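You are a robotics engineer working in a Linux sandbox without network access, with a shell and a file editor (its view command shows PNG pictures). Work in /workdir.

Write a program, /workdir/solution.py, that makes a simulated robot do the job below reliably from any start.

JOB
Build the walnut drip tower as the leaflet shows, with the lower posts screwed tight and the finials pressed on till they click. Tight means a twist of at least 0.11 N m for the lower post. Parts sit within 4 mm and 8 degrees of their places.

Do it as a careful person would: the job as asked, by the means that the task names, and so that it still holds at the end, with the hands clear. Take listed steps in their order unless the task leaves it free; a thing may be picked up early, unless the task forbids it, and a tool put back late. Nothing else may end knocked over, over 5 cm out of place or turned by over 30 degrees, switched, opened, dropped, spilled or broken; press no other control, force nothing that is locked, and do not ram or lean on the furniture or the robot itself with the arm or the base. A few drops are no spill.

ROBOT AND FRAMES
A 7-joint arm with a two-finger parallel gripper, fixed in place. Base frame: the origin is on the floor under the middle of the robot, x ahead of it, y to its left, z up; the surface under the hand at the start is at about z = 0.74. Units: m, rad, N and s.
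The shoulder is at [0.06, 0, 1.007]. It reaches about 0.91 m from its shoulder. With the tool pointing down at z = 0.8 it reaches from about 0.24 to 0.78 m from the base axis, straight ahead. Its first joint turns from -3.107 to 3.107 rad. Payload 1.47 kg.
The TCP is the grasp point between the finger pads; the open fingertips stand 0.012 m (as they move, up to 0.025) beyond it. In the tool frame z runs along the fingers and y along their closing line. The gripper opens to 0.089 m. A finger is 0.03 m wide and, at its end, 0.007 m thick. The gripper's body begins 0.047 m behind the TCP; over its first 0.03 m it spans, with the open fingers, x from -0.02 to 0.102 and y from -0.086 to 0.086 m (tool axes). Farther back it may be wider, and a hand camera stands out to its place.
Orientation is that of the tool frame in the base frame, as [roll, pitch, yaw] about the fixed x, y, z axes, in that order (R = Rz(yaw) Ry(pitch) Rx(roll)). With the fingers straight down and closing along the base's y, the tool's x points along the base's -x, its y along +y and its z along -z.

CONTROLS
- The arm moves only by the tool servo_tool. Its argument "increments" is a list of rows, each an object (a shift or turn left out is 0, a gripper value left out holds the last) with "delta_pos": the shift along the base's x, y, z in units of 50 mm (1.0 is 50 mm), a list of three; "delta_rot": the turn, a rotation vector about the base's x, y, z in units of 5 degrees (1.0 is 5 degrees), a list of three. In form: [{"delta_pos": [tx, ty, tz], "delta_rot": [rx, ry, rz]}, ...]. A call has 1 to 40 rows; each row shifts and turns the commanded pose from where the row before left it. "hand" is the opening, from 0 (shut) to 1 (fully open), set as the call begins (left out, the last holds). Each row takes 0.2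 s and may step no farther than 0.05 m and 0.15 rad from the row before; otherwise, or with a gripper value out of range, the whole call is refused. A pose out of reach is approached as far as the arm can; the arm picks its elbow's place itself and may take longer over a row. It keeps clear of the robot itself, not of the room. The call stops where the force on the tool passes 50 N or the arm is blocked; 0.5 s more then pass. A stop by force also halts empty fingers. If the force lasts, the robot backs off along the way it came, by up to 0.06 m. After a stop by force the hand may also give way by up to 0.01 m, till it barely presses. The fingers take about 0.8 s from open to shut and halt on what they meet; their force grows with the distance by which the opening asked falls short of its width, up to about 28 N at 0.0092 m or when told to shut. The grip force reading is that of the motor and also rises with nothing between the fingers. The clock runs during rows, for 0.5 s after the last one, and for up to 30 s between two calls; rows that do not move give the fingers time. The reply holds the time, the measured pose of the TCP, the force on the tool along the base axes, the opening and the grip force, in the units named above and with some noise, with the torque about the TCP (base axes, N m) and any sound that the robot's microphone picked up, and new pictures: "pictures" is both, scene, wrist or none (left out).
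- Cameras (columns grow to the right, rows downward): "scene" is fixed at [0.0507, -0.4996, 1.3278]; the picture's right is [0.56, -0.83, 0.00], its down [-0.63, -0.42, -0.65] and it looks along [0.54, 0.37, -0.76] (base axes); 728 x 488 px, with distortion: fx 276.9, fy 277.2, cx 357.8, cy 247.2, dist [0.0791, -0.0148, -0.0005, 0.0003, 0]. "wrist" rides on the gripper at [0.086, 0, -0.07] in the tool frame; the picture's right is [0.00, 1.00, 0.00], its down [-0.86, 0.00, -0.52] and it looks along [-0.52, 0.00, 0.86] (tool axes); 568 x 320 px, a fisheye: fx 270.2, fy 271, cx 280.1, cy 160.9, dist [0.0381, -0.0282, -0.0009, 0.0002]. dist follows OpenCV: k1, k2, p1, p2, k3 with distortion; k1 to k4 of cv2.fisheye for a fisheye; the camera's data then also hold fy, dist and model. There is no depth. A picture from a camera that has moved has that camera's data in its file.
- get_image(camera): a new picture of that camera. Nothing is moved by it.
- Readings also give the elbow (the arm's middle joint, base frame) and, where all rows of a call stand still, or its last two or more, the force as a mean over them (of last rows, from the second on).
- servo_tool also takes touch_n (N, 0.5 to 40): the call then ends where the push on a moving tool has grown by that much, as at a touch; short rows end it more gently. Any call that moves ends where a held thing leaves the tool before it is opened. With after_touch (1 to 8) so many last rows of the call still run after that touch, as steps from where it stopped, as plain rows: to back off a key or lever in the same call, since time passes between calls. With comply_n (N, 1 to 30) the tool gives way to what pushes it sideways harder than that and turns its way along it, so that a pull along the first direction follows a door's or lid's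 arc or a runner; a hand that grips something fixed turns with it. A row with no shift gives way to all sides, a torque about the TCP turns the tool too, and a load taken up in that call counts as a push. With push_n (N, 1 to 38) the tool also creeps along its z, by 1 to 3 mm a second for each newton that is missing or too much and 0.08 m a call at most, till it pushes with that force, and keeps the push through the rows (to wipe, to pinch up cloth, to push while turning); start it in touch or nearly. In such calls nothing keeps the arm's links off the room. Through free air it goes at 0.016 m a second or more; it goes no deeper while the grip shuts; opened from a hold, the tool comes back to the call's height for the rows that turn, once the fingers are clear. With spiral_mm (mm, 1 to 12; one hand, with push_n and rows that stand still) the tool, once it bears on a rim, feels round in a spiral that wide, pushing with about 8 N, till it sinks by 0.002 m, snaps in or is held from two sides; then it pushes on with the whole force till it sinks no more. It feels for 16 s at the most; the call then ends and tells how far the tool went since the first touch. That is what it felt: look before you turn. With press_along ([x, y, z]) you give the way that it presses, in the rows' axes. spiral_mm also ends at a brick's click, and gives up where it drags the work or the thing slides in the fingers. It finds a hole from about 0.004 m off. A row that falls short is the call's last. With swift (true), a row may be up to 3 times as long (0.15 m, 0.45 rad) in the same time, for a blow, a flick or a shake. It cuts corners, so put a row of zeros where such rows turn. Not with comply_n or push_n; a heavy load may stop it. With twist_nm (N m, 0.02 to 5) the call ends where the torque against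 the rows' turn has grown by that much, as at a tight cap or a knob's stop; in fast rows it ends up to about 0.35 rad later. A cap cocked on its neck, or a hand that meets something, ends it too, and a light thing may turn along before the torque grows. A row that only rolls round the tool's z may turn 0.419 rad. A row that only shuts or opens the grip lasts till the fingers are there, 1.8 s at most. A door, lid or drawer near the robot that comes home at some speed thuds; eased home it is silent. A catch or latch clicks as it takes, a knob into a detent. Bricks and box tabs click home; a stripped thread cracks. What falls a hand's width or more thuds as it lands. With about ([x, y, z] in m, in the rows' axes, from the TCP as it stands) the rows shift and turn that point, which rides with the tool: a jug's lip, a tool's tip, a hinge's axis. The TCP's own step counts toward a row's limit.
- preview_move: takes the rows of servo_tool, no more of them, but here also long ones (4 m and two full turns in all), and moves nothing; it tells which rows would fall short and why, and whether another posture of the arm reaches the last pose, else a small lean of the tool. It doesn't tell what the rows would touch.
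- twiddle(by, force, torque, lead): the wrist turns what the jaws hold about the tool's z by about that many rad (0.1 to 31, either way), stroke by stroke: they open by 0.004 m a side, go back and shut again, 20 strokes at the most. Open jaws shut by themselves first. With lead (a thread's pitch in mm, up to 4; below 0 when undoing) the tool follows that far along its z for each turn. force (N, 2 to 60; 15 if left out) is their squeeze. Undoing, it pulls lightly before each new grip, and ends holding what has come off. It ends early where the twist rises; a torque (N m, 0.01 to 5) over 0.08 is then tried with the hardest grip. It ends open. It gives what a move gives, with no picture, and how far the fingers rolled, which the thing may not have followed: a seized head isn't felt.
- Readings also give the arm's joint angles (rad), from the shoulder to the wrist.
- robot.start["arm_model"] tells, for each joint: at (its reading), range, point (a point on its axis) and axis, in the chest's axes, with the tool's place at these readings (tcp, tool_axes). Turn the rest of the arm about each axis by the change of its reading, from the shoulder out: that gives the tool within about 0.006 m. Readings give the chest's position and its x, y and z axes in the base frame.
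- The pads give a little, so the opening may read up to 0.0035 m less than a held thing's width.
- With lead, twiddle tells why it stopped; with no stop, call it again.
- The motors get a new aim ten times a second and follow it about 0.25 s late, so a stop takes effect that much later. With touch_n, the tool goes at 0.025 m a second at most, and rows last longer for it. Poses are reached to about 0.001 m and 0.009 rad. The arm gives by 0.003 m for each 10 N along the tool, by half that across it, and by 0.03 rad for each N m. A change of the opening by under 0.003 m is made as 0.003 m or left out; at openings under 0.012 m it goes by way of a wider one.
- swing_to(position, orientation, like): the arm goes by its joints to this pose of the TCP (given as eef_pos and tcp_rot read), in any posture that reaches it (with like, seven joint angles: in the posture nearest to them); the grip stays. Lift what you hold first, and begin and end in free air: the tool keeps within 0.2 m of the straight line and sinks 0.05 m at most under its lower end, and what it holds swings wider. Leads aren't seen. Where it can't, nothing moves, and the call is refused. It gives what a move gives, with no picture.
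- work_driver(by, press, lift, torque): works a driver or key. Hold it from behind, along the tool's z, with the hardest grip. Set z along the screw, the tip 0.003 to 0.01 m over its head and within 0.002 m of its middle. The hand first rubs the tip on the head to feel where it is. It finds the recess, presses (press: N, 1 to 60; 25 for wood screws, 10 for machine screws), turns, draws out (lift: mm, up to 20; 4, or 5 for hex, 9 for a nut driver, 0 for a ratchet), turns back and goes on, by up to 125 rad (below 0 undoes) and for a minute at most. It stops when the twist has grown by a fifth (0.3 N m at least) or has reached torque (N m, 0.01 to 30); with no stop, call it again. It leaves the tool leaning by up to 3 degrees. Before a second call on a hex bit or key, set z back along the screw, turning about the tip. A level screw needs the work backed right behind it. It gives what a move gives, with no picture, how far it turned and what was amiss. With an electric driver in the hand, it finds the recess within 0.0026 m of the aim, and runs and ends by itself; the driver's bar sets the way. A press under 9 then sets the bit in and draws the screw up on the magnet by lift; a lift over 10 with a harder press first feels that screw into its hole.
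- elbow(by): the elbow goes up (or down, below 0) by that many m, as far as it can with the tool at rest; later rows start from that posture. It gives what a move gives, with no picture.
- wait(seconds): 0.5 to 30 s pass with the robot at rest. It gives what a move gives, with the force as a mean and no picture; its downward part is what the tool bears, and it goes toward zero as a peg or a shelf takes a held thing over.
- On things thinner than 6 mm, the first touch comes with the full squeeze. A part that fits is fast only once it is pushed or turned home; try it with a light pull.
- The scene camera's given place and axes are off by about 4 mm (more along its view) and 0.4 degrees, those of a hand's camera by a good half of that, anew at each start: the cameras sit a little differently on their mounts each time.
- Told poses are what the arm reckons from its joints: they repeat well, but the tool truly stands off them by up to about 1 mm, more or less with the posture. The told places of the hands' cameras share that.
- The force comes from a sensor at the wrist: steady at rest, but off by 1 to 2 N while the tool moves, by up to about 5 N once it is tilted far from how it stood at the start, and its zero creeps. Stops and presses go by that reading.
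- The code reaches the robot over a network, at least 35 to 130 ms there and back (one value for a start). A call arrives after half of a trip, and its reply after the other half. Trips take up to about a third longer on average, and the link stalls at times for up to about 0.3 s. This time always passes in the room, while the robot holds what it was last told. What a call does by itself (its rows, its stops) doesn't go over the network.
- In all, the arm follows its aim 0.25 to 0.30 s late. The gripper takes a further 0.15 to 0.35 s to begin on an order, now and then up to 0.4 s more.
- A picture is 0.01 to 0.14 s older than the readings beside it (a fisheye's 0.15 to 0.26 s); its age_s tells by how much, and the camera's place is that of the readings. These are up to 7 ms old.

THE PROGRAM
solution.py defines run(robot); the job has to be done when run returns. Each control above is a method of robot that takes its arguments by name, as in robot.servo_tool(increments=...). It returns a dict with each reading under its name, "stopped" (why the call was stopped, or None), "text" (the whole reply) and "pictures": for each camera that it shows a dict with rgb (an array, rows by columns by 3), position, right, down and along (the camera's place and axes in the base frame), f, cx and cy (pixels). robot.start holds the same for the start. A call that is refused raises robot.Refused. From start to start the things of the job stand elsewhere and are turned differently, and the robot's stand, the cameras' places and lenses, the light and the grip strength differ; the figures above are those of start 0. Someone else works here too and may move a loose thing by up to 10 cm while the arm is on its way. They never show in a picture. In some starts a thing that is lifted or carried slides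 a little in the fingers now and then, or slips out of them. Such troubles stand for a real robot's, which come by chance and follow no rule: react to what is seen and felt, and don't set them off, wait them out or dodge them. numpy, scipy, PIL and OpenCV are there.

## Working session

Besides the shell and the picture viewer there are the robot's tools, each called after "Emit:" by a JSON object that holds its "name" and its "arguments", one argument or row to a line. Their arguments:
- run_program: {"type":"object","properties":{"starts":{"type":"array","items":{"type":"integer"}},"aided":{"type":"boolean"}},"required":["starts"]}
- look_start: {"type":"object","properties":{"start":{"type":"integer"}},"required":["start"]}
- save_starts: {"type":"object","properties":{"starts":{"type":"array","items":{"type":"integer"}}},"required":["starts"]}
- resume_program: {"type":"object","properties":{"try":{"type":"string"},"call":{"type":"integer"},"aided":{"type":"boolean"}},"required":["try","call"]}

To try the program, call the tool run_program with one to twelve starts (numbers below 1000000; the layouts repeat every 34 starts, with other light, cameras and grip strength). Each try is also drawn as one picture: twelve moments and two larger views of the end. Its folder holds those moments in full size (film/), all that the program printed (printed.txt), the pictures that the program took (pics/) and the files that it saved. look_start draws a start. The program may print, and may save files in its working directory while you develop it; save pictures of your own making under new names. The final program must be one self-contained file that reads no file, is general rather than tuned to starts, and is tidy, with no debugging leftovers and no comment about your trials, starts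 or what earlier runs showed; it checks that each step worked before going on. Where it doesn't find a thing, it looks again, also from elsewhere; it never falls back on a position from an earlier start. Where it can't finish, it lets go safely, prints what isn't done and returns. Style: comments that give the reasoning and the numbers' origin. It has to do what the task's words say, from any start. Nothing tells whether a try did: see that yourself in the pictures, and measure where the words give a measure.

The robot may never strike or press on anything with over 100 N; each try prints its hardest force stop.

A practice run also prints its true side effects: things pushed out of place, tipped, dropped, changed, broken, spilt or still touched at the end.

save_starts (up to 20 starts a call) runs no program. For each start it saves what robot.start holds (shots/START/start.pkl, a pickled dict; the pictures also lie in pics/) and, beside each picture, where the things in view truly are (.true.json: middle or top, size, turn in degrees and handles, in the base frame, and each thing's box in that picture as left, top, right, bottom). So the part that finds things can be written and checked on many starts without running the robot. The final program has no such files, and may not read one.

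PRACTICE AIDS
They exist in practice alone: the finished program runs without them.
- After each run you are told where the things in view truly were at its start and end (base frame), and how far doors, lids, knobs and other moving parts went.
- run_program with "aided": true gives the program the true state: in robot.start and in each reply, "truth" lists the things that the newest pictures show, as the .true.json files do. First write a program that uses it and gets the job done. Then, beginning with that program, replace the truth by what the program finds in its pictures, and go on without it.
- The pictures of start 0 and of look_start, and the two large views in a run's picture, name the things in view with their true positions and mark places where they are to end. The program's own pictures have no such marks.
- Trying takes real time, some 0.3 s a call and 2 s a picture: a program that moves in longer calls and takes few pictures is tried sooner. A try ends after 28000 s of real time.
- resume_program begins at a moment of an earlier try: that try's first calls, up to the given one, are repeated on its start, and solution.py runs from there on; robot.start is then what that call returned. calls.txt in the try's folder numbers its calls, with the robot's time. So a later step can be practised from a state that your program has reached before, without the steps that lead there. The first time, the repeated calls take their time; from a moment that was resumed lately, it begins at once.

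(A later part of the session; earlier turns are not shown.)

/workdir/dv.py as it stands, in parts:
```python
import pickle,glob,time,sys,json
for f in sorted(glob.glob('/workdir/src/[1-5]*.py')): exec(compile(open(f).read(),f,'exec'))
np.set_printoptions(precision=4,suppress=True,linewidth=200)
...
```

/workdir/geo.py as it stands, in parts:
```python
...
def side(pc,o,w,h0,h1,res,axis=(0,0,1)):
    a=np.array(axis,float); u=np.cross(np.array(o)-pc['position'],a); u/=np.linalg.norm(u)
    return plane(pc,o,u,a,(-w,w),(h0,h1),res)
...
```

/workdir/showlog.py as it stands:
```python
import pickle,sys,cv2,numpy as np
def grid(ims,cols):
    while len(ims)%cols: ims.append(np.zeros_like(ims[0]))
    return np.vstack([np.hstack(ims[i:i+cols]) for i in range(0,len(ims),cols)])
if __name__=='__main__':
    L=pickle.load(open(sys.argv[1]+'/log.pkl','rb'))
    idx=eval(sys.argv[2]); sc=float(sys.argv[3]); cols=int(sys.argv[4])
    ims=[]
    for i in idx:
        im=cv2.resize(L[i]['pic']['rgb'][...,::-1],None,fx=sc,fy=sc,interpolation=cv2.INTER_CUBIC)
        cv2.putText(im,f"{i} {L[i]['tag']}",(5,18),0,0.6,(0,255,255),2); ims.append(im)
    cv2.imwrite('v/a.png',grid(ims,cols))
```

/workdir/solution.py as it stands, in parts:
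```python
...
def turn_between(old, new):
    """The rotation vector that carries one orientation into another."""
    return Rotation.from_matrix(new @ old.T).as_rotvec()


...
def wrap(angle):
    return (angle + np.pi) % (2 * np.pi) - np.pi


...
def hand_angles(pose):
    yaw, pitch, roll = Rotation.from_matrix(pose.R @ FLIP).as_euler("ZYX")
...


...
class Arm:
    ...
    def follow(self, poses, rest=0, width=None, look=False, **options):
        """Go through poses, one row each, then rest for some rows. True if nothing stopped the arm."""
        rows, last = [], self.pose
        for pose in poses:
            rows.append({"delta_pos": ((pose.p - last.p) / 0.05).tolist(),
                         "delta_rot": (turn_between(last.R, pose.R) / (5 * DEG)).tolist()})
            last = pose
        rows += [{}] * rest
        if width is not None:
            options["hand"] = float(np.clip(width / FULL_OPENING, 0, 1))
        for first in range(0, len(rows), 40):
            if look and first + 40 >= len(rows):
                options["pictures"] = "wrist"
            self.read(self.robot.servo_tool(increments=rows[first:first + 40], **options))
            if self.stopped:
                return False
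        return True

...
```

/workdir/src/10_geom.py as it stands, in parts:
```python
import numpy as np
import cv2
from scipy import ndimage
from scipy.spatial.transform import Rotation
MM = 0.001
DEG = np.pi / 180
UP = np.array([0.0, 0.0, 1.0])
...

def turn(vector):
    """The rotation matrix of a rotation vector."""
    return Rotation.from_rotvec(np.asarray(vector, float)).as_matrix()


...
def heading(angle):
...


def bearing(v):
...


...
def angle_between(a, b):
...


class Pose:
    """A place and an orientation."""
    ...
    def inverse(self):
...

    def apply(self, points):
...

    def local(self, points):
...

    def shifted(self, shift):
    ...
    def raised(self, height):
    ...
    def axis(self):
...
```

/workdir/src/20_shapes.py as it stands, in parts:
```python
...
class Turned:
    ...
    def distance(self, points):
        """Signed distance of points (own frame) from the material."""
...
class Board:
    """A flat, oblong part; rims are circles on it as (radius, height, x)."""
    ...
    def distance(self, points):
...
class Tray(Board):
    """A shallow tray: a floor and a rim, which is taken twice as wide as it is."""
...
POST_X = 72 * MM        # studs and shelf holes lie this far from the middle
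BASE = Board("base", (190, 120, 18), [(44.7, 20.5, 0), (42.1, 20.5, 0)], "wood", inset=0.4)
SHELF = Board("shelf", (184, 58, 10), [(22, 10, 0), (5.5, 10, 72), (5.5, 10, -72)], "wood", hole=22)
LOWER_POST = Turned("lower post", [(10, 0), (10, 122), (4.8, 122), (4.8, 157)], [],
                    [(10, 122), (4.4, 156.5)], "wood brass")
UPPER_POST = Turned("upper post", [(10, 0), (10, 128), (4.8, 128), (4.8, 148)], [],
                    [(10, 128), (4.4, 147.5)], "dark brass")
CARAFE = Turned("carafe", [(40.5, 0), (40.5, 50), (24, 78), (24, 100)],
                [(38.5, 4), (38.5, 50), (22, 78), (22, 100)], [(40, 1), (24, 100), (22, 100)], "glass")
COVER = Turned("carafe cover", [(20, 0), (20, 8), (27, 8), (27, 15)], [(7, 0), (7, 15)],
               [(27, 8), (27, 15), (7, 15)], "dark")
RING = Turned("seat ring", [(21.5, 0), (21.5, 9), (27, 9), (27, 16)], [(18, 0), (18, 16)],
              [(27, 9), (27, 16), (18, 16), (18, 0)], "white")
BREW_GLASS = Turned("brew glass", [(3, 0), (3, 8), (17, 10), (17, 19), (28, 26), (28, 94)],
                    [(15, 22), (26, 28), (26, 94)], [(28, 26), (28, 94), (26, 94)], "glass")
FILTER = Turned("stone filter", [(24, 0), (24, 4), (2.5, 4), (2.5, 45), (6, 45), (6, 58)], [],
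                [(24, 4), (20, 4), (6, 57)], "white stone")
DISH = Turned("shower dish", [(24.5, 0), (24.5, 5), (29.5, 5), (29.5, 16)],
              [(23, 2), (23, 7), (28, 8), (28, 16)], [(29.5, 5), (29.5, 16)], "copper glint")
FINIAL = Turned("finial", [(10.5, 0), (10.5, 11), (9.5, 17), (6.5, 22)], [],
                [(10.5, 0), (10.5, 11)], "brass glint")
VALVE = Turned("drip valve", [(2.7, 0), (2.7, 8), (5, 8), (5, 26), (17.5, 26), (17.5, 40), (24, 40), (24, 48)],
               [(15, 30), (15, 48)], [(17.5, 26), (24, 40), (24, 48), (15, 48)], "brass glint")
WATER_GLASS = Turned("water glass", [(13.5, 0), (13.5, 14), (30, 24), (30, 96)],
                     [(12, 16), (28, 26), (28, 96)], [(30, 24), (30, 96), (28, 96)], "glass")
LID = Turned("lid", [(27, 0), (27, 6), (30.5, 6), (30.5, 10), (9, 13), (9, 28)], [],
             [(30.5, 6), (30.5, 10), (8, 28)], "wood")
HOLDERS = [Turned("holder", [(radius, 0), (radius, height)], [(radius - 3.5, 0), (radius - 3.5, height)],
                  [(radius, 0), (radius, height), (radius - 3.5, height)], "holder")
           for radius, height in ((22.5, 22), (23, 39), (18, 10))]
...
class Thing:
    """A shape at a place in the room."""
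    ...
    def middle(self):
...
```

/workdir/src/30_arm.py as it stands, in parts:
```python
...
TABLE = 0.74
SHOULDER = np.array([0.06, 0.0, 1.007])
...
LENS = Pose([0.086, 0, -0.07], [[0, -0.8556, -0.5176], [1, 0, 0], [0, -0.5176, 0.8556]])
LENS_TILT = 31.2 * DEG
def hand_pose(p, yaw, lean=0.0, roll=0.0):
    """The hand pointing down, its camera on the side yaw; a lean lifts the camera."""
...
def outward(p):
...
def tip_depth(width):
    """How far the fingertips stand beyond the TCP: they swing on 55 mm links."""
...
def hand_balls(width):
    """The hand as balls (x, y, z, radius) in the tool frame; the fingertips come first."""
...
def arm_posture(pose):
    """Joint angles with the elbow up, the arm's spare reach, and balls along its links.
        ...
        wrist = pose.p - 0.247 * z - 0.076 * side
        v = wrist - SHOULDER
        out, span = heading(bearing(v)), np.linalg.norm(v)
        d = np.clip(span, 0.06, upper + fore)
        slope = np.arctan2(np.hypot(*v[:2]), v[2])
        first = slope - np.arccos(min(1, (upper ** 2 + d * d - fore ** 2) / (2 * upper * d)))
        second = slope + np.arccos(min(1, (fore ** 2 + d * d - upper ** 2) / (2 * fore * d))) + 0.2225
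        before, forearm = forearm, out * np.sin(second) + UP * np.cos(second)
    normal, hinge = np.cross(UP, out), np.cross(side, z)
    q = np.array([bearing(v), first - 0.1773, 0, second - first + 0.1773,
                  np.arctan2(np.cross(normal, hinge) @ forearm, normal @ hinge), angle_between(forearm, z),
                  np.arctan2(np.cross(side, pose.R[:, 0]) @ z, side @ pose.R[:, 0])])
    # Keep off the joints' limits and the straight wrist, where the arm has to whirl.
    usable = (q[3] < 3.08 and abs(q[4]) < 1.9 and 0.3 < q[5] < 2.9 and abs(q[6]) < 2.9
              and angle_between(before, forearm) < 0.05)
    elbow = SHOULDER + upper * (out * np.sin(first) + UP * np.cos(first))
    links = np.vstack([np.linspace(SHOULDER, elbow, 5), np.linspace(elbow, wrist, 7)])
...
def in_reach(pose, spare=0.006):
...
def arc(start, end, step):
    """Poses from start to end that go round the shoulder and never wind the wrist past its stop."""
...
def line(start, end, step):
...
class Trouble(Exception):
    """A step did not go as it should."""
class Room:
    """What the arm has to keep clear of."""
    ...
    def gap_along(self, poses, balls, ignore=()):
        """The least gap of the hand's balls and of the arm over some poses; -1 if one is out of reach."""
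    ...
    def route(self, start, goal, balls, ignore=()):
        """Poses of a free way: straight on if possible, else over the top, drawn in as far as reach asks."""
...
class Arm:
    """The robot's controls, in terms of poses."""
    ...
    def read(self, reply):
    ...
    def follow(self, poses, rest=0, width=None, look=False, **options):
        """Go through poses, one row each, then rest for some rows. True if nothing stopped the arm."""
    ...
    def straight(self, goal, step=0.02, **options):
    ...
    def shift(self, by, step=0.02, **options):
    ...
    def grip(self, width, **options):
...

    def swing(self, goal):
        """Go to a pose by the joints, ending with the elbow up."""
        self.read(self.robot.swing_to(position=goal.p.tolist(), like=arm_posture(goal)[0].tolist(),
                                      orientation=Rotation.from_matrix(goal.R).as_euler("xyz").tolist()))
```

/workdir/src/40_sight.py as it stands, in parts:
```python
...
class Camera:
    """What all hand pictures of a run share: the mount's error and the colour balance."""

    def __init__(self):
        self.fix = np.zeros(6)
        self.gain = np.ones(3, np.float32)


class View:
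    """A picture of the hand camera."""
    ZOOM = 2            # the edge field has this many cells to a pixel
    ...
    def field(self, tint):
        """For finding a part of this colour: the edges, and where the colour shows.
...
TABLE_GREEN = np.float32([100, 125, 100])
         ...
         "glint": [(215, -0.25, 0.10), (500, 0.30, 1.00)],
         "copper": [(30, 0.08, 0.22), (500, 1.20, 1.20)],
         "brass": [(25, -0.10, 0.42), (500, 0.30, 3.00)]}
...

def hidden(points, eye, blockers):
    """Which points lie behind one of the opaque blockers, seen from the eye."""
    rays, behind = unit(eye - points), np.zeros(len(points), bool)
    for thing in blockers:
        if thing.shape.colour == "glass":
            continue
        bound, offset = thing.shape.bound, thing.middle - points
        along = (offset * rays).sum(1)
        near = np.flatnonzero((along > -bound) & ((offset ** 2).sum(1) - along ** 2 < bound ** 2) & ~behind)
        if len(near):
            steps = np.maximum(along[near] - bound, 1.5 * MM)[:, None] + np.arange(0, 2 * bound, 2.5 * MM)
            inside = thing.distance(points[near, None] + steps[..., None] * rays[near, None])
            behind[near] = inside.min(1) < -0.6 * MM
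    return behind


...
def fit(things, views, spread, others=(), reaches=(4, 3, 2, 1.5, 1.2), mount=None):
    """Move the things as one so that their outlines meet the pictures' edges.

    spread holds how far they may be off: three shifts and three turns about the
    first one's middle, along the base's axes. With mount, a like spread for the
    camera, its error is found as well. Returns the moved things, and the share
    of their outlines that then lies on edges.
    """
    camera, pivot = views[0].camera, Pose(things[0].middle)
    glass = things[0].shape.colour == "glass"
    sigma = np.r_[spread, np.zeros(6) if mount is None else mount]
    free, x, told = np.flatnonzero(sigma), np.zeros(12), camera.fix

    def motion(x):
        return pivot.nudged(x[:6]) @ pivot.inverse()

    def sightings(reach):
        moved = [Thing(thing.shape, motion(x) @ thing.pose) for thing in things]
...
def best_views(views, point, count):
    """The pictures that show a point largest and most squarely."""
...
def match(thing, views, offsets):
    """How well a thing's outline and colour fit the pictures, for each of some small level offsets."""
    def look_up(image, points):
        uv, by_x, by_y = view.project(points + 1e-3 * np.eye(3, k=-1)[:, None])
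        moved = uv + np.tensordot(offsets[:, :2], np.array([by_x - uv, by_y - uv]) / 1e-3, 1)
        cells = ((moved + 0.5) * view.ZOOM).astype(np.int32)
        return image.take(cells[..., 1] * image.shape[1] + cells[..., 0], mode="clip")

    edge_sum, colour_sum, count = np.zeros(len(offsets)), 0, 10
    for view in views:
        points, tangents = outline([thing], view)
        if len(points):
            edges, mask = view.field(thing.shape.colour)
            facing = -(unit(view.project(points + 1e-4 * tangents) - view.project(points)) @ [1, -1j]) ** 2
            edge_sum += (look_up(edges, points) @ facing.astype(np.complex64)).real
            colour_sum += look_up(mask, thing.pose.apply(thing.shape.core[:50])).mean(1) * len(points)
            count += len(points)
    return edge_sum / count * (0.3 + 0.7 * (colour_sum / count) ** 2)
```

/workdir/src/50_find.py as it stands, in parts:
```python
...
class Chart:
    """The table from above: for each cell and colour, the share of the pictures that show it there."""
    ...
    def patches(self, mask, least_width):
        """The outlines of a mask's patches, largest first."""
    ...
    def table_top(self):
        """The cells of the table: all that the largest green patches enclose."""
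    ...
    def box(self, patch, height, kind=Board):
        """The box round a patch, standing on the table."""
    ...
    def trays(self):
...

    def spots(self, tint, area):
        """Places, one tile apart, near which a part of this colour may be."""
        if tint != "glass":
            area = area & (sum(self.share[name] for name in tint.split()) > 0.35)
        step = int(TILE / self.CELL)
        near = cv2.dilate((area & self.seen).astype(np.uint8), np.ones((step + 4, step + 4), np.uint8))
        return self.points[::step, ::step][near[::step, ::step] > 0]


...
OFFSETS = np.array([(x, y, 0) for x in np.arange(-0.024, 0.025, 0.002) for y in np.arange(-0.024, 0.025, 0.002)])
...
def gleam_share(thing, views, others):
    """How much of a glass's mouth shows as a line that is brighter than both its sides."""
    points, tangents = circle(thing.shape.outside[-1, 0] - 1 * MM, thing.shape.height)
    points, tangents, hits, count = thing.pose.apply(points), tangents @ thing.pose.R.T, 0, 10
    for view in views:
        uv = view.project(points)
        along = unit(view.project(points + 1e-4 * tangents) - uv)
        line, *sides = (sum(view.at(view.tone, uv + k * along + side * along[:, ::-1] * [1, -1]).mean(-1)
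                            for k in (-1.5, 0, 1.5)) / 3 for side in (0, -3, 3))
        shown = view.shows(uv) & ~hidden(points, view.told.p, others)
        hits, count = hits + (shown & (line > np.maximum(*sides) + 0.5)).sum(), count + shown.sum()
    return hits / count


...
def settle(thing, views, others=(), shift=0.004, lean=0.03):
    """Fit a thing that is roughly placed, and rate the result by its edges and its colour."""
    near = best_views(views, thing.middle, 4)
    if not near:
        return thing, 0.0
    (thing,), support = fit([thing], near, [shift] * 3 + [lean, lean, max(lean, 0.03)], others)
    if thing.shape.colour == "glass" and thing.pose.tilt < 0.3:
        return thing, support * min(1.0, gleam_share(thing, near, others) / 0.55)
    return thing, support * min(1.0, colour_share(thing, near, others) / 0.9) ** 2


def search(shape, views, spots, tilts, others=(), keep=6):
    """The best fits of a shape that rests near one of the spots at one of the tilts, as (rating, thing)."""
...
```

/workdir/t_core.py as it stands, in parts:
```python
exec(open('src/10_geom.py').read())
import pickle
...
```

```bash
cd /workdir && python3 - <<'E'
import re
s=open('src/40_sight.py').read()
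s=s.replace('''def hidden(points''','''def tint_of(thing):
    """Standing glass takes any colour from behind it; lying, it shows as a pale veil."""
    return "any" if thing.shape.colour == "glass" and thing.pose.tilt < 0.3 else thing.shape.colour


def hidden(points''')
s=s.replace('''         "copper"''','''         "any": [(0, -9, -9), (999, 9, 9)],
         "copper"''')
s=s.replace('glass = things[0].shape.colour == "glass"','glass = tint_of(things[0]) == "glass"').replace("view.field(thing.shape.colour)","view.field(tint_of(thing))")
s=s.replace('if thing.shape.colour == "glass":\n            continue','if thing.shape.colour in ("glass", None):\n            continue')
open('src/40_sight.py','w').write(s)
s=open('src/50_find.py').read()
s=s.replace('if thing.shape.colour == "glass" and thing.pose.tilt < 0.3:','if tint_of(thing) == "any":').replace("for side in (0, -3, 3))","for side in (0, -2.5, 2.5))")
s=s.replace('''    def spots(self''','''    def clutter(self, known):
        """Boxes round whatever else takes up a hand's width of the table."""
        other = self.table_top() & self.seen & (self.share["table"] < 0.1)
        for thing in known:
            other[other] = thing.distance(self.points[other]) > 0.012
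        return [self.box(patch, 0.10) for patch in self.patches(other, 0.09)]

    def spots(self''')
open('src/50_find.py','w').write(s)
s=open('src/10_geom.py').read()
s=s.replace('''def turn(vector)''','''def cross(a, b):
    return np.array([a[1] * b[2] - a[2] * b[1], a[2] * b[0] - a[0] * b[2], a[0] * b[1] - a[1] * b[0]])


def turn(vector)''')
s=s.replace("import numpy as np\nimport cv2\n","from collections import namedtuple\n\nimport cv2\nimport numpy as np\n")
open('src/10_geom.py','w').write(s)
s=open('src/30_arm.py').read()
s=s.replace("np.cross(","cross(")
s=s.replace('''    def __init__(self):
        self.things = []
''','''    def __init__(self):
        self.fixtures, self.loose, self.tower = [], [], []

    @property
    def things(self):
        return self.fixtures + self.loose + self.tower
''')
a=s.index("    def swing(self, goal)")
s=s[:a]+'''    def lift_elbow(self):
        """Long moves let the elbow drift sideways, and the ways are planned with it on top."""
        if abs(self.reply["joint angles"][2]) > 0.25:
            self.read(self.robot.elbow(by=0.15))
'''
open('src/30_arm.py','w').write(s)
E
cat > src/60_plan.py <<'E'


# --------------------------------------------------------- choosing a grasp

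# Where a part is pinched, in mm: the width there, the height of that place, and
# how far the fingertips may reach past it (the deepest hold first).
Band = namedtuple("Band", "width height depths")
BANDS = {LOWER_POST: [Band(20, 120, (20, 14))], UPPER_POST: [Band(20, 126, (20, 14))],
         CARAFE: [Band(48, 97, (16, 11))], COVER: [Band(54, 14, (10, 6))],
         SHELF: [Band(58, 8, (10, 6))], RING: [Band(54, 15, (5, 3.5))],
         BREW_GLASS: [Band(56, 86, (16, 10))], FILTER: [Band(12, 56, (10, 7))],
         DISH: [Band(59, 15, (11, 7))], FINIAL: [Band(21, 11, (9, 6))],
         VALVE: [Band(48, 46, (9, 5)), Band(35, 33, (5, 3))],
         WATER_GLASS: [Band(60, 88, (16, 10))], LID: [Band(18, 26, (11, 7))]}

# hand: the hand's pose in the part's frame. back: how far it draws back to be clear of the part.
Grasp = namedtuple("Grasp", "hand width opening back balls cost")
Plan = namedtuple("Plan", "grasp pick place")


def padded_balls(width):
    """The hand with a margin of 4 mm on all but the fingers, whose place is known best."""
    balls = hand_balls(width)
    balls[balls[:, 3] > 0.01, 3] += 4 * MM
    return balls


def grasps(shape, leans):
    """The ways to hold a part, the best first: upright, deep, and in the middle of the pads."""
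    options = []
    for order, band in enumerate(BANDS[shape]):
        width = band.width * MM
        for lean, depth, aside, play, along in product(leans, band.depths, (0, 5, 9), (12, 6),
                                                       (0,) if shape.round else (0, -30)):
            if aside and not lean:
                continue
            # A leaning finger dips with one corner; holding the part near that corner saves height.
            pinch = np.array([-aside * MM * np.sign(np.sin(2 * lean)), 0, tip_depth(width) - depth * MM])
            hand = hand_pose([along * MM, 0, band.height * MM], 0, lean)
            hand = hand.shifted(-hand.R @ pinch)
            cost = (abs(lean) / (25 * DEG) + 0.3 * (depth < band.depths[0]) + aside / 25 + 0.3 * (play < 12)
                    + order + abs(along) / 60)
            options.append((cost, hand, width, width + play * MM))
    for cost, hand, width, opening in sorted(options, key=lambda option: option[0]):
        balls = hand_balls(width + 2 * MM)
        if (shape.distance(hand.apply(balls[:, :3])) - balls[:, 3]).min() > 0:
            back = tip_depth(opening) - hand.local(shape.skin)[:, 2].min() + 0.018
            yield Grasp(hand, width, opening, back, np.vstack([padded_balls(width), padded_balls(opening)]), cost)


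def spins(shape, pose):
    """The poses that are one and the same for this part, and in which the fingers close on the level."""
    if not shape.round:
        return [pose, pose @ Pose([0, 0, 0], turn(UP * np.pi))]
    if np.sin(pose.tilt) < 0.15:
        return [pose @ Pose([0, 0, 0], turn(UP * yaw)) for yaw in np.arange(0, 2 * np.pi, 15 * DEG)]
    R = turn(UP * bearing(pose.axis)) @ turn([0, pose.tilt, 0])
    return [Pose(pose.p, R), Pose(pose.p, R @ turn(UP * np.pi))]


def backed(hand, distance):
    return hand.shifted(-hand.axis * distance)


def best_hold(room, poses, grasp, lift, ignore):
    """Of a part's poses, the one that suits the hand best, as (cost, pose); None if none does."""
    reachable = []
    for pose in poses:
        hand = pose @ grasp.hand
        if hand.axis[2] < 0.05 and in_reach(hand):
            q, spare, _ = arm_posture(hand.raised(lift))
            if spare > 0.004 and in_reach(backed(hand, grasp.back), 0.004):
                reachable.append((0.12 * abs(q[6]) + 0.1 * abs(q[4]) + max(0, 1 - spare / 0.02), pose, hand))
    best = None
    for cost, pose, hand in sorted(reachable, key=lambda option: option[0]):
        if best and cost >= best[0]:
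            break
        if room.gap_along([hand], grasp.balls, ignore) < 0.8 * MM:
            continue
        # A little higher the floor no longer counts, and what is left is the room at the sides.
        ways = [hand.raised(h) for h in np.arange(0.008, lift + 0.008, 0.015)]
        ways += [backed(hand, d) for d in np.arange(0.012, grasp.back + 0.012, 0.015)]
        gap = room.gap_along(ways, grasp.balls, ignore)
        cost += 2 * max(0, 1 - gap / (8 * MM))
        if gap > 1.5 * MM and (not best or cost < best[0]):
            best = cost, pose
    return best


def plan_move(room, thing, lift, places, hover, leans):
    """One grasp that serves both for taking a thing and for setting it in one of the places; or None."""
    best, least = None, np.inf
    for grasp in grasps(thing.shape, leans):
        if grasp.cost + 0.3 >= least:
            break
        pick = best_hold(room, spins(thing.shape, thing.pose), grasp, lift, [thing])
        place = pick and best_hold(room, places, grasp, hover, [thing])
        if place and grasp.cost + pick[0] + place[0] < least:
            best, least = Plan(grasp, pick[1], place[1]), grasp.cost + pick[0] + place[0]
    return best


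def respun(shape, pose, like):
    """The same pose of a part, spun about its axis to be as near as possible to another."""
    if shape.round:
        return Pose(pose.p, turn(cross(like.axis, pose.axis) / np.sinc(angle_between(like.axis, pose.axis) / np.pi)) @ like.R)
    return max(spins(shape, pose), key=lambda spun: spun.R[:, 0] @ like.R[:, 0])
E
sed -i 's/^from collections import namedtuple$/from collections import namedtuple\nfrom itertools import product/' src/10_geom.py
cat > src/70_job.py <<'E'


# ------------------------------------------------------------------ the job

# The leaflet's steps, in mm. side: which post the part sits on. seat: the height
# of its foot over the table. entry: how much higher it stands when it rests on
# the rim of its mate. hover: from how much higher it can come in sideways.
# mate: the part that centres it, as an index into the tower (0 is the base).
Step = namedtuple("Step", "shape side seat entry hover mate")
STEPS = [Step(LOWER_POST, -1, 18, 10, 25, 0), Step(LOWER_POST, 1, 18, 10, 25, 0),
         Step(CARAFE, 0, 18, 2.5, 25, 0), Step(COVER, 0, 110, 8, 24, 3),
         Step(SHELF, 0, 140, 35, 48, 0), Step(RING, 0, 141, 9, 26, 5),
         Step(BREW_GLASS, 0, 137, 10, 34, 6), Step(FILTER, 0, 163, 68, 82, 7),
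         Step(DISH, 0, 226, 5, 22, 7),
         Step(UPPER_POST, -1, 150, 25, 38, 1), Step(UPPER_POST, 1, 150, 25, 38, 2),
         Step(SHELF, 0, 278, 20, 33, 0),
         Step(FINIAL, -1, 288, 10, 24, 10), Step(FINIAL, 1, 288, 10, 24, 11),
         Step(RING, 0, 279, 9, 26, 12), Step(VALVE, 0, 255, 14, 52, 15),
         Step(WATER_GLASS, 0, 288, 15, 28, 16), Step(LID, 0, 378, 6, 20, 17)]

# The parts that are easiest to tell come first, and then rule out their places for the others.
LISTING = [SHELF, RING, LID, COVER, DISH, FILTER, LOWER_POST, UPPER_POST, VALVE, FINIAL,
           CARAFE, WATER_GLASS, BREW_GLASS]
SMALL_LEANS = np.array([0, 8, -8, 16, -16, 24, -24, 32, 40]) * DEG
ALL_LEANS = np.arange(-160, 161, 10) * DEG


def least_rating(shape):
    """Below this a fit is taken for chance; glass shows weakly at best."""
    return 0.15 if shape.colour == "glass" else 0.25


def overlap(a, b):
    """Whether two things would have to pass through each other."""
    return (np.linalg.norm(a.middle - b.middle) < min(a.shape.radius, b.shape.radius)
            or min(a.distance(b.pose.apply(b.shape.core)).min(), b.distance(a.pose.apply(a.shape.core)).min()) < -3 * MM)


def camera_pose(eye, yaw, slant=0.0):
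    """The hand's pose that has its camera at eye, looking down, or back toward the hand by slant."""
    pose = hand_pose([0, 0, 0], yaw, LENS_TILT - slant)
    return pose.shifted(eye - pose.apply(LENS.p))


class Builder:
    def __init__(self, robot):
        self.robot, self.arm, self.room, self.camera = robot, Arm(robot), Room(), Camera()
        self.held = None            # the part in the hand, with its pose in the tool frame
        self.trays, self.holders = [], []

    # ---- moving and looking

    def balls(self, width=None):
        balls = np.vstack([padded_balls(w) for w in (self.arm.width, width) if w is not None])
        if self.held:
            skin = self.held.pose.apply(self.held.shape.skin)
            balls = np.vstack([balls, np.c_[skin, np.zeros(len(skin))]])
        return balls

    def view(self):
        return View(self.camera, self.arm.reply["pictures"]["wrist"], self.arm.pose, self.arm.width)

    def go(self, goal, width=None):
        """Go to a pose by a free way, and take a picture there."""
        legs = self.room.route(self.arm.pose, goal, self.balls(width))
        poses = [pose for leg in legs for pose in arc(*leg, 0.035 if self.held else 0.045)]
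        if not self.arm.follow(poses, rest=3, width=width, look=True):
            raise Trouble(f"the arm was stopped on its way: {self.arm.stopped}")
        view = self.view()
        self.arm.lift_elbow()
        return view

    def free(self, hand, width=None, gap=0.012):
        return in_reach(hand) and self.room.gap_along([hand], self.balls(width)) > gap

    def side_view(self, hand, width=None):
        """A picture from beside a pose of the hand, to go with one from that pose; none if there is no room."""
        options = [backed(hand, back).shifted(hand.R[:, 1] * side) for side in (0.07, -0.07) for back in (0.02, 0.06)]
        options = [pose for pose in options if self.free(pose, width, 0.018)]
        options.sort(key=lambda pose: np.linalg.norm(pose.p - self.arm.pose.p))
        return [self.go(pose, width) for pose in options[:1]]

    def others(self, *things):
        return [thing for thing in self.room.things if thing not in things]

    def floor(self, spot):
        """The height of the table or the tray at a place."""
        on_tray = any((abs(tray.pose.local(spot)[:2]) < tray.shape.half[:2]).all() for tray in self.trays)
        return TABLE + Tray.FLOOR * on_tray

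    # ---- taking stock

    def survey(self, offset=0.0):
        """Pictures of the whole table from above, along a zigzag of places round the robot."""
        stations = []
        for k, angle in enumerate((np.arange(-65, 86, 15) + offset) * DEG):
            radius = (0.60, 0.33)[k % 2]
            options = [camera_pose(SHOULDER * [1, 1, 0] + heading(angle) * radius + UP * z, angle)
                       for z in (1.15, 1.22, 1.30)]
            stations += [pose for pose in options if self.free(pose, 0.0, 0.04)][:1]
        if outward(self.arm.pose.p) > 10 * DEG:
            stations.reverse()
        return [self.go(pose, 0.0) for pose in stations]

    def take_stock(self):
        # Until the table has been seen, the hand keeps above the tallest parts, the posts.
        self.room.fixtures = [Thing(Board("unseen", (1600, 2000, 190), [], None), Pose([1.0, 0, TABLE]))]
        self.arm.shift(UP * max(0.0, 1.07 - self.arm.pose.p[2]), 0.045, width=0.0)
        views = self.survey()
        pixels = np.vstack([view.rgb[view.clear > 0][::20] for view in views])
        green = (pixels[:, 1] > 1.08 * pixels[:, 0]) & (pixels[:, 1] > 1.05 * pixels[:, 2]) & (pixels[:, 1] > 60)
        self.camera.gain = TABLE_GREEN / np.median(pixels[green], 0)
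        chart = Chart(views)
        self.top, self.trays = chart.table_top(), chart.trays()
        found = self.candidates(BASE, views, chart, [0])
        if not found:
            raise Trouble("the base is nowhere to be seen")
        base = found[0]
        self.room.fixtures = self.trays + chart.clutter(self.trays + [base])
        self.room.tower = [base]
        self.calibrate(views)
        for shape in LISTING:
            self.list_parts(shape, views, chart)
        for shape in HOLDERS:
            self.holders += self.candidates(shape, views, chart, [0], 0.35)[:1]
        self.room.fixtures += self.holders

    def calibrate(self, views):
        """Find how the camera sits on its mount, from pictures of the base all round."""
        base = self.room.tower[0]
        views = best_views(views, base.middle, 4)
        for yaw, z in ((-2.0, 1.0), (-1.4, 0.935), (0.2, 0.935), (2.0, 0.935)):
            hand = hand_pose([*base.pose.p[:2], z], outward(base.pose.p) + yaw)
            views += [self.go(pose, 0.0) for pose in [hand] if self.free(pose)]
        base = Thing(BASE, Pose([*base.pose.p[:2], TABLE], turn(UP * base.pose.yaw)))
        self.room.tower, _ = fit([base], views, [0.005, 0.005, 0.0003, 0, 0, 0.05], mount=[0.003] * 3 + [0.005] * 3,
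                                 reaches=(8, 6, 4, 3, 2, 1.5, 1.2, 1.2))

    def candidates(self, shape, views, chart, tilts, least=None, near=None):
        """Things of a shape that the pictures show and that are not known yet, the surest first."""
        spots = chart.spots(shape.colour, self.top)
        if near is not None:
            spots = spots[np.linalg.norm(spots[:, :2] - near[:2], axis=1) < 0.15]
        for spot in spots:
            # The shelves lie 7 mm above their tray.
            spot[2] = self.floor(spot) + 0.005 * (shape is SHELF)
        known = self.room.loose + self.room.tower
        spots = [spot for spot in spots if all(np.linalg.norm(spot[:2] - thing.middle[:2]) > 0.012 for thing in known)
                 or np.sin(tilts[0]) < 0.01]
        found = []
        for rating, thing in search(shape, views, spots, tilts, known, keep=8 if len(tilts) == 1 else 24):
            if rating > (least or least_rating(shape)) and not any(overlap(thing, old) for old in known + found):
                thing.rating = rating
                found.append(thing)
        return found

    def missing(self, shape):
        return sum(step.shape is shape for step in STEPS) - sum(thing.shape is shape for thing in self.room.things)

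    def list_parts(self, shape, views, chart, near=None):
        """Add the parts of a shape that are still unaccounted for: standing, or failing that tipped over."""
        found = self.candidates(shape, views, chart, [0], near=near)
        count = self.missing(shape)
        if shape.round and sum(thing.rating > 1.7 * least_rating(shape) for thing in found) < count:
            found += self.candidates(shape, views, chart, np.array([46, 62, 77, 90, 180]) * DEG, near=near)
        for thing in sorted(found, key=lambda thing: -thing.rating):
            if self.missing(shape) > 0 and not any(overlap(thing, old) for old in self.room.loose):
                self.room.loose.append(thing)

    def hunt(self, shape, near):
        """Look for a part that isn't where it was: round that place first, then all over the table."""
        stations = [[camera_pose(near * [1, 1, 0] + heading(outward(near) + side) * 0.09 + UP * z, outward(near), slant)
                     for z in (1.04, 1.12, 1.2, 1.28) for slant in (0, -0.3)] for side in (-1.9, np.pi, 1.9)]
        views = [self.go(pose, 0.0) for options in stations for pose in [p for p in options if self.free(p, 0.0, 0.03)][:1]]
        if views:
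            self.list_parts(shape, views, Chart(views), near)
        if self.missing(shape) > 0:
            views = self.survey(offset=7)
            self.list_parts(shape, views, Chart(views))

    # ---- taking a part

    def remeasure(self, thing, views):
        """A known thing as new pictures show it, or None if it is no longer there."""
        others = self.others(thing)
        near = OFFSETS[np.linalg.norm(OFFSETS, axis=1) < 0.007] / 2
        guess = Thing(thing.shape, thing.pose.shifted(near[match(thing, views, near).argmax()]))
        lean = 0.02 if np.sin(thing.pose.tilt) < 0.1 else 0.1
        (guess,), _ = fit([guess], views, [0.003, 0.003, 0.002, lean, lean, lean], others, (6, 4))
        guess, guess.rating = settle(guess, views, others, 0.002, lean)
        return guess if guess.rating > least_rating(thing.shape) else None

    def lift_for(self, thing):
        """How far a thing has to rise to be clear of its holder and of low neighbours."""
        return 0.055 if thing.shape is VALVE else 0.035

    def take(self, thing, plan):
        """Look at a thing from close by, grip it and lift it."""
        grasp, shape = plan.grasp, thing.shape
        approach = backed(plan.pick @ grasp.hand, grasp.back)
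        views = self.side_view(approach, grasp.opening) + [self.go(approach, grasp.opening)]
        seen = self.remeasure(thing, views)
        self.room.loose.remove(thing)
        if not seen or not self.remeasure(seen, views[-1:]):
            raise Lost(f"the {shape.name} isn't where it was", thing)
        self.room.loose.append(seen)
        pose = respun(shape, seen.pose, plan.pick)
        if pose.tilt < 2.5 * DEG:
            pose = respun(shape, Pose(seen.middle - shape.middle, turn(UP * pose.yaw)), plan.pick)
        hand = pose @ grasp.hand
        if self.room.gap_along([hand], grasp.balls, [seen]) < 0:
            raise Trouble(f"the {shape.name} needs another grasp")
        self.arm.follow(line(self.arm.pose, backed(hand, grasp.back - 0.005), 0.02)
                        + line(backed(hand, grasp.back - 0.005), backed(hand, 0.004), 0.012), rest=1)
        self.arm.straight(hand, 0.004, touch_n=6)
        self.arm.grip(0.0)
        self.room.loose.remove(seen)
        if abs(self.arm.width - grasp.width) > 3 * MM:
            self.let_go(grasp)
            raise Lost(f"the fingers missed the {shape.name}", seen)
        self.held = Thing(shape, self.arm.pose.inverse() @ pose)
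        self.held.pose.p[1] -= self.held.pose.apply(UP * BANDS[shape][0].height * MM)[1]
        self.arm.shift(UP * self.lift_for(seen), 0.012, rest=2, look=True)
        self.check_hold(self.view(), grasp)

    def carried(self):
        return Thing(self.held.shape, self.arm.pose @ self.held.pose)

    def check_hold(self, view, grasp):
        """Measure how the part sits in the fingers."""
        shape = self.held.shape
        if abs(self.arm.width - grasp.width) > 3 * MM:
            lost, self.held = self.carried(), None
            raise Lost(f"the {shape.name} slipped out of the fingers", lost)
        (seen,), self.support = fit([Thing(shape, view.hand @ self.held.pose)], [view], [0.001] * 3 + [0.015] * 3,
                                    reaches=(5, 4, 3, 2, 1.5))
        self.held = Thing(shape, view.hand.inverse() @ seen.pose)

    def let_go(self, grasp):
        """Open the fingers and draw the hand back, with a picture from there."""
        self.arm.grip(grasp.opening)
        self.held = None
        self.arm.straight(backed(self.arm.pose, grasp.back), 0.015, rest=2, look=True)
        return self.view()

    # ---- setting a part in its place

    def seat(self, step):
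        """Where a step's part belongs, going by how its mate really stands."""
        base, mate = self.room.tower[0], self.room.tower[step.mate]
        pose = base.pose @ Pose([step.side * POST_X, 0, step.seat * MM])
        if step.mate:
            pose.p[:2] = mate.pose.apply(UP * mate.shape.height)[:2]
        elif step.shape is SHELF:
            left, right = [t.pose.apply(UP * t.shape.height) for t in self.room.tower
                           if t.shape in (LOWER_POST, UPPER_POST)][-2:]
            pose = Pose([*(left + right)[:2] / 2, pose.p[2]], turn(UP * bearing(right - left)))
        return pose

    def refit_tower(self, view):
        """Bring the tower in line with a picture. Near parts count most, as they show largest."""
        others = self.room.loose + ([self.carried()] if self.held else [])
        solid = [thing for thing in self.room.tower if thing.shape.colour != "glass"]
        moved, support = fit(solid, [view], [0.002, 0.002, 0, 0, 0, 0.02], others, (6, 4, 3, 2, 1.5))
        motion = moved[0].pose @ solid[0].pose.inverse()
        self.room.tower = [Thing(thing.shape, motion @ thing.pose) for thing in self.room.tower]
        return support

    def line_up(self, target):
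        """Bring the held part to a pose. The joints stick a little, so it comes down in steps, each correcting the last."""
        target = respun(self.held.shape, target, self.carried().pose)
        self.arm.straight(target.raised(0.005) @ self.held.pose.inverse(), 0.012, rest=1)
        for height in (0.003, 0.0015, 0):
            self.arm.shift(target.raised(height).p - self.carried().pose.p, rest=1)

    def insert(self, seat, entry, seated, push):
        """Lower the held part onto its seat; where it lands on the rim, try again a little to each side."""
        around = [(0, 0)] + [(r, a + r) for r in (1.0, 2.0, 3.0) for a in np.arange(0, 6.2, 1.05 / r ** 0.5)]
        for radius, angle in around:
            aim = seat.shifted(heading(angle) * radius * MM).raised(entry + 2 * MM)
            if radius:
                self.arm.shift(UP * (aim.p[2] + 0.001 - self.carried().pose.p[2]))
                self.arm.shift(aim.p - self.carried().pose.p, rest=1)
            else:
                self.line_up(aim)
            self.arm.shift(-UP * (entry + 4 * MM), 0.003, touch_n=push)
            if self.carried().pose.p[2] < seat.p[2] + seated:
                return
        raise Trouble(f"the {self.held.shape.name} doesn't go into its place")

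    def screw_down(self):
        """Turn a lower post until its twist rises to 0.15 N m, a third more than is asked."""
        for _ in range(4):
            self.arm.read(self.robot.twiddle(by=30, force=20, torque=0.15, lead=1.0))
            if "torque asked" in self.arm.reply["text"]:
                return
        raise Trouble("the lower post doesn't tighten")

    def press_home(self):
        self.arm.shift(-UP * 0.02, 0.002, touch_n=38)

    def mount(self, step):
        """Fetch a step's part, set it in its place and see that it sits there."""
        shape = step.shape
        if not any(thing.shape is shape for thing in self.room.loose):
            self.hunt(shape, self.room.tower[0].middle)
        parts = [thing for thing in self.room.loose if thing.shape is shape]
        if not parts:
            raise Trouble(f"no {shape.name} is to be seen")
        thing = min(parts, key=lambda thing: np.linalg.norm(thing.middle - SHOULDER))
        hover = step.hover * MM
        plan = plan_move(self.room, thing, self.lift_for(thing), spins(shape, self.seat(step)), hover, SMALL_LEANS)
        if not plan:
            raise Trouble(f"the {shape.name} can't be reached")
        self.take(thing, plan)
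        view = self.go(plan.place.raised(hover) @ self.held.pose.inverse())
        self.check_hold(view, plan.grasp)
        self.refit_tower(view)
        seat = self.seat(step)
        fastened = shape in (LOWER_POST, FINIAL)
        self.insert(seat, step.entry * MM, (6.5 if fastened else min(3, step.entry - 1)) * MM, 8 if fastened else 5)
        if shape is LOWER_POST:
            self.screw_down()
        elif shape is FINIAL:
            self.press_home()
        views = [self.let_go(plan.grasp)]
        placed = Thing(shape, respun(shape, seat, plan.place))
        self.room.tower.append(placed)
        views += self.side_view(self.arm.pose)
        self.refit_tower(views[0])
        placed = self.room.tower[-1]
        self.room.tower[-1] = self.remeasure(placed, views) or placed

    def build(self):
        self.take_stock()
        while len(self.room.tower) <= len(STEPS):
            step = STEPS[len(self.room.tower) - 1]
            for attempt in range(4):
                try:
                    self.mount(step)
                    break
                except Lost as lost:
                    print(lost)
                    self.hunt(step.shape, lost.thing.middle)
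            else:
                raise Trouble(f"the {step.shape.name} keeps getting away")


class Lost(Trouble):
    """A part is not where it was thought to be."""

    def __init__(self, message, thing):
        super().__init__(message)
        self.thing = thing


def run(robot):
    builder = Builder(robot)
    try:
        builder.build()
    except Trouble as trouble:
        print("Not finished:", trouble)
E
sed -i 's/\[1-5\]\*.py/[1-7]*.py/' dv.py
python3 - <<'E'
exec(open('/workdir/dv.py').read())
for r in (.30,.33,.36,.6,.63):
    print(r,[np.round(arm_posture(camera_pose(np.array([.06+r,0,z]),0))[1],3) for z in (1.15,1.22,1.3)],np.round(arm_posture(camera_pose(np.array([.06+r,0,1.15]),0))[0],2))
t0=time.time()
for i in range(200): arm_posture(hand_pose([.5,.1,.8],.3,.2))
print((time.time()-t0)/200)
E
```

```text
0.3 [np.float64(0.427), np.float64(0.36), np.float64(0.282)] [ 0.   -1.32  0.    2.86  0.    1.05  0.  ]
0.33 [np.float64(0.416), np.float64(0.351), np.float64(0.275)] [ 0.   -1.16  0.    2.83  0.    0.94  0.  ]
0.36 [np.float64(0.402), np.float64(0.34), np.float64(0.266)] [ 0.   -1.02  0.    2.78  0.    0.84  0.  ]
0.6 [np.float64(0.223), np.float64(0.185), np.float64(0.132)] [ 0.   -0.08  0.    2.12  0.    0.56  0.  ]
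0.63 [np.float64(0.197), np.float64(0.161), np.float64(0.111)] [0.   0.02 0.   2.01 0.   0.57 0.  ]
0.0003066086769104004
```

```bash
cd /workdir && python3 - <<'E'
s=open('src/70_job.py').read()
s=s.replace('''        self.room.fixtures = [Thing(Board("unseen", (1600, 2000, 190), [], None), Pose([1.0, 0, TABLE]))]
''','''        overhead = Thing(Board("scene camera", (120, 120, 200), [], None),
                         Pose(self.robot.start["pictures"]["scene"]["position"]).raised(-0.05))
        self.room.fixtures = [overhead, Thing(Board("unseen", (1600, 2000, 190), [], None), Pose([1.0, 0, TABLE]))]
''')
s=s.replace("self.room.fixtures = self.trays + chart","self.room.fixtures = [overhead] + self.trays + chart")
open('src/70_job.py','w').write(s)
E
cat > dev_hooks.py <<'E'


# ======== development hooks (not part of the final program)
import pickle, time, sys, os, json, traceback
np.set_printoptions(precision=1, suppress=True, linewidth=200)
_SH = {s.name: s for s in LISTING + [BASE]}
def _pack(t):
    if t is None: return None
    sh = t.shape
    key = sh.name if sh.name in _SH else (('holder', HOLDERS.index(sh)) if sh in HOLDERS else (type(sh).__name__, sh.name, tuple(sh.half * 2000)))
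    return key, t.pose.p.copy(), t.pose.R.copy(), getattr(t, 'rating', None)
def _unpack(k):
    if k is None: return None
    key, p, R, rating = k
    sh = _SH[key] if isinstance(key, str) else HOLDERS[key[1]] if key[0] == 'holder' else {'Tray': Tray, 'Board': Board}[key[0]](key[1], key[2], [], None)
    t = Thing(sh, Pose(p, R)); t.rating = rating
    return t
def _state(b):
    return dict(fix=b.camera.fix.copy(), gain=b.camera.gain, fixtures=[_pack(t) for t in b.room.fixtures], loose=[_pack(t) for t in b.room.loose],
                tower=[_pack(t) for t in b.room.tower], held=_pack(b.held), top=np.packbits(b.top) if hasattr(b, 'top') else None)
def _restore(b, s):
    b.camera.fix, b.camera.gain = s['fix'], s['gain']
    b.room.fixtures, b.room.loose, b.room.tower = ([_unpack(k) for k in s[n]] for n in ('fixtures', 'loose', 'tower'))
    b.held = _unpack(s['held'])
    b.trays = [t for t in b.room.fixtures if isinstance(t.shape, Tray)]
    b.holders = [t for t in b.room.fixtures if t.shape in HOLDERS]
    if s['top'] is not None: b.top = np.unpackbits(s['top'])[:417 * 600].reshape(417, 600) > 0
LOG, TR = [], []
def dbg(*a):
    TR.append(f"[{_R.n} {_R.t:.0f}] " + ' '.join(str(x) for x in a))
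class _Rob:
    def __init__(s, r): s.r, s.n, s.t, s.start, s.Refused = r, 0, 0, r.start, r.Refused
    def __getattr__(s, k):
        def f(**kw):
            out = getattr(s.r, k)(**kw); s.n += 1; s.t = out.get('time', s.t)
            txt = out['text']
            if out.get('stopped') or k not in ('servo_tool',) or 'sound' in txt or 'hear' in txt:
                dbg(k, '|', ' / '.join(l for l in txt.split('\n') if not l.startswith(('time', 'eef', 'tcp', 'joint', 'elbow:', 'chest', 'ft_t', 'grip', 'pict', 'truth')))[:330])
            return out
        return f
def _wrap(name, before=None, after=None):
    old = getattr(Builder, name)
    def new(self, *a, **k):
        ctx = before(self, *a, **k) if before else None
        out = old(self, *a, **k)
        if after: after(self, out, ctx, *a, **k)
        return out
    setattr(Builder, name, new)
def _view(b, v, c):
    f = sys._getframe(2); names = []
    while f and len(names) < 4:
        if f.f_code.co_name not in ('new', 'go', '<listcomp>', 'build', 'run', '_run'): names.append(f.f_code.co_name)
        f = f.f_back
    LOG.append(dict(n=_R.n, tag='<'.join(names), pic={k: x for k, x in v.picture.items() if k != 'rgb'}, jpg=cv2.imencode('.png', v.picture['rgb'])[1],
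                    p=v.hand.p, R=v.hand.R, w=v.width, truth=b.arm.reply.get('truth'), state=_state(b)))
_wrap('view', after=_view)
def _mount(b, step):
    dbg('==== step', len(b.room.tower), step.shape.name, 'cpu', round(time.process_time()), 'q3', b.arm.reply['joint angles'][2])
    pickle.dump(_state(b), open(f'state_{_R.n}.pkl', 'wb')); _flush()
def _mounted(b, o, c, step):
    t = b.room.tower[-1]; rel = b.room.tower[0].pose.local(t.pose.p) * 1000 - [step.side * 72, 0, step.seat]
    dbg('placed', step.shape.name, rel, 'tilt', round(t.pose.tilt / DEG, 1), 'rating', round(getattr(t, 'rating', -1) or -1, 2))
_wrap('mount', _mount, _mounted)
_wrap('take', lambda b, t, plan: dbg('plan pick', np.array(hand_angles(plan.pick @ plan.grasp.hand)) / DEG, 'place', np.array(hand_angles(plan.place @ plan.grasp.hand)) / DEG, 'cost', round(plan.grasp.cost, 2), 'at', t.middle * 1000, 'tilt', round(t.pose.tilt / DEG)))
_wrap('remeasure', after=lambda b, o, c, t, v: dbg('  remeasure', t.shape.name, len(v), o and ((o.middle - t.middle) * 1000, round(o.pose.tilt / DEG, 1), round(float(o.rating), 2), round(o.pose.p[2] * 1000, 1))))
_wrap('check_hold', lambda b, *a: b.held, lambda b, o, c, *a: dbg('  hold', (b.held.pose.p - c.pose.p) * 1000, turn_between(c.pose.R, b.held.pose.R) / DEG, 'support', round(b.support, 2), 'w', b.arm.width))
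_wrap('refit_tower', lambda b, v: b.room.tower[0], lambda b, o, c, v: dbg('  refit', (b.room.tower[0].pose.p - c.pose.p) * 1000, round(wrap(b.room.tower[0].pose.yaw - c.pose.yaw) / DEG, 2), 'support', o and round(o, 2)))
_wrap('line_up', after=lambda b, o, c, t: dbg('  lined up', (b.carried().pose.p - t.p) * 1000, round(b.carried().pose.tilt / DEG, 1)))
_wrap('insert', after=lambda b, o, c, seat, *a: dbg('  inserted', (b.carried().pose.p - seat.p) * 1000, b.arm.force))
def _stock(b, o, c):
    dbg('fix', b.camera.fix * 1000, 'trays', len(b.trays), 'holders', len(b.holders), 'clutter', [(t.pose.p[:2] * 1000, t.shape.half[:2] * 2000) for t in b.room.fixtures if type(t.shape) is Board][1:])
    dbg(' | '.join(f"{t.shape.name} {t.rating:.2f} {t.middle * 1000} {t.pose.tilt / DEG:.0f}" for t in b.room.loose))
_wrap('take_stock', after=_stock)
def _flush(): open('trace.txt', 'w').write('\n'.join(TR) + '\n')
_run = run
def run(robot):
    global _R, print
    _R = _Rob(robot); _print = print
    def print(*a): _print(*a); dbg('PRINT', *a)
    if RESUME:
        _R.n = RESUME[1]
        Builder.take_stock = lambda b: _restore(b, RESUME[2])
    if STOP:
        old = Builder.mount
        def mount(b, step):
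            if len(b.room.tower) > STOP: raise KeyboardInterrupt
            return old(b, step)
        Builder.mount = mount
    try: _run(_R)
    except KeyboardInterrupt: pass
    except Exception: dbg(traceback.format_exc()); _print(traceback.format_exc()[-400:])
    _flush(); pickle.dump(LOG, open('log.pkl', 'wb'))
E
cat > mk.py <<'E'
"""python3 mk.py [final] [stop=N] [resume=RUN:CALL]"""
import sys,glob,pickle,base64
a=dict((x.split('=')+[1])[:2] for x in sys.argv[1:])
s=''.join(open(f).read() for f in sorted(glob.glob('/workdir/src/*.py')))
if 'final' not in a:
    s+=open('/workdir/dev_hooks.py').read()+f"STOP={int(a.get('stop',0))}\nRESUME=None\n"
    if 'resume' in a:
        run,call=a['resume'].split(':')
        s+=f"import base64\nRESUME=({run!r},{call},pickle.loads(base64.b64decode({base64.b64encode(open(f'/workdir/runs/{run}/state_{call}.pkl','rb').read())!r})))\n"
compile(s,'solution.py','exec'); open('/workdir/solution.py','w').write(s)
E
python3 mk.py stop=5; python3 -c "
import numpy as np;print(np.mgrid[0:1.25:.003, 0:1.8:.003].shape)"; df -h /workdir | tail -1; du -sh runs
```

```text
(2, 417, 600)
/dev/vda        252G  1.8G   80G   3% /
231M	runs
```

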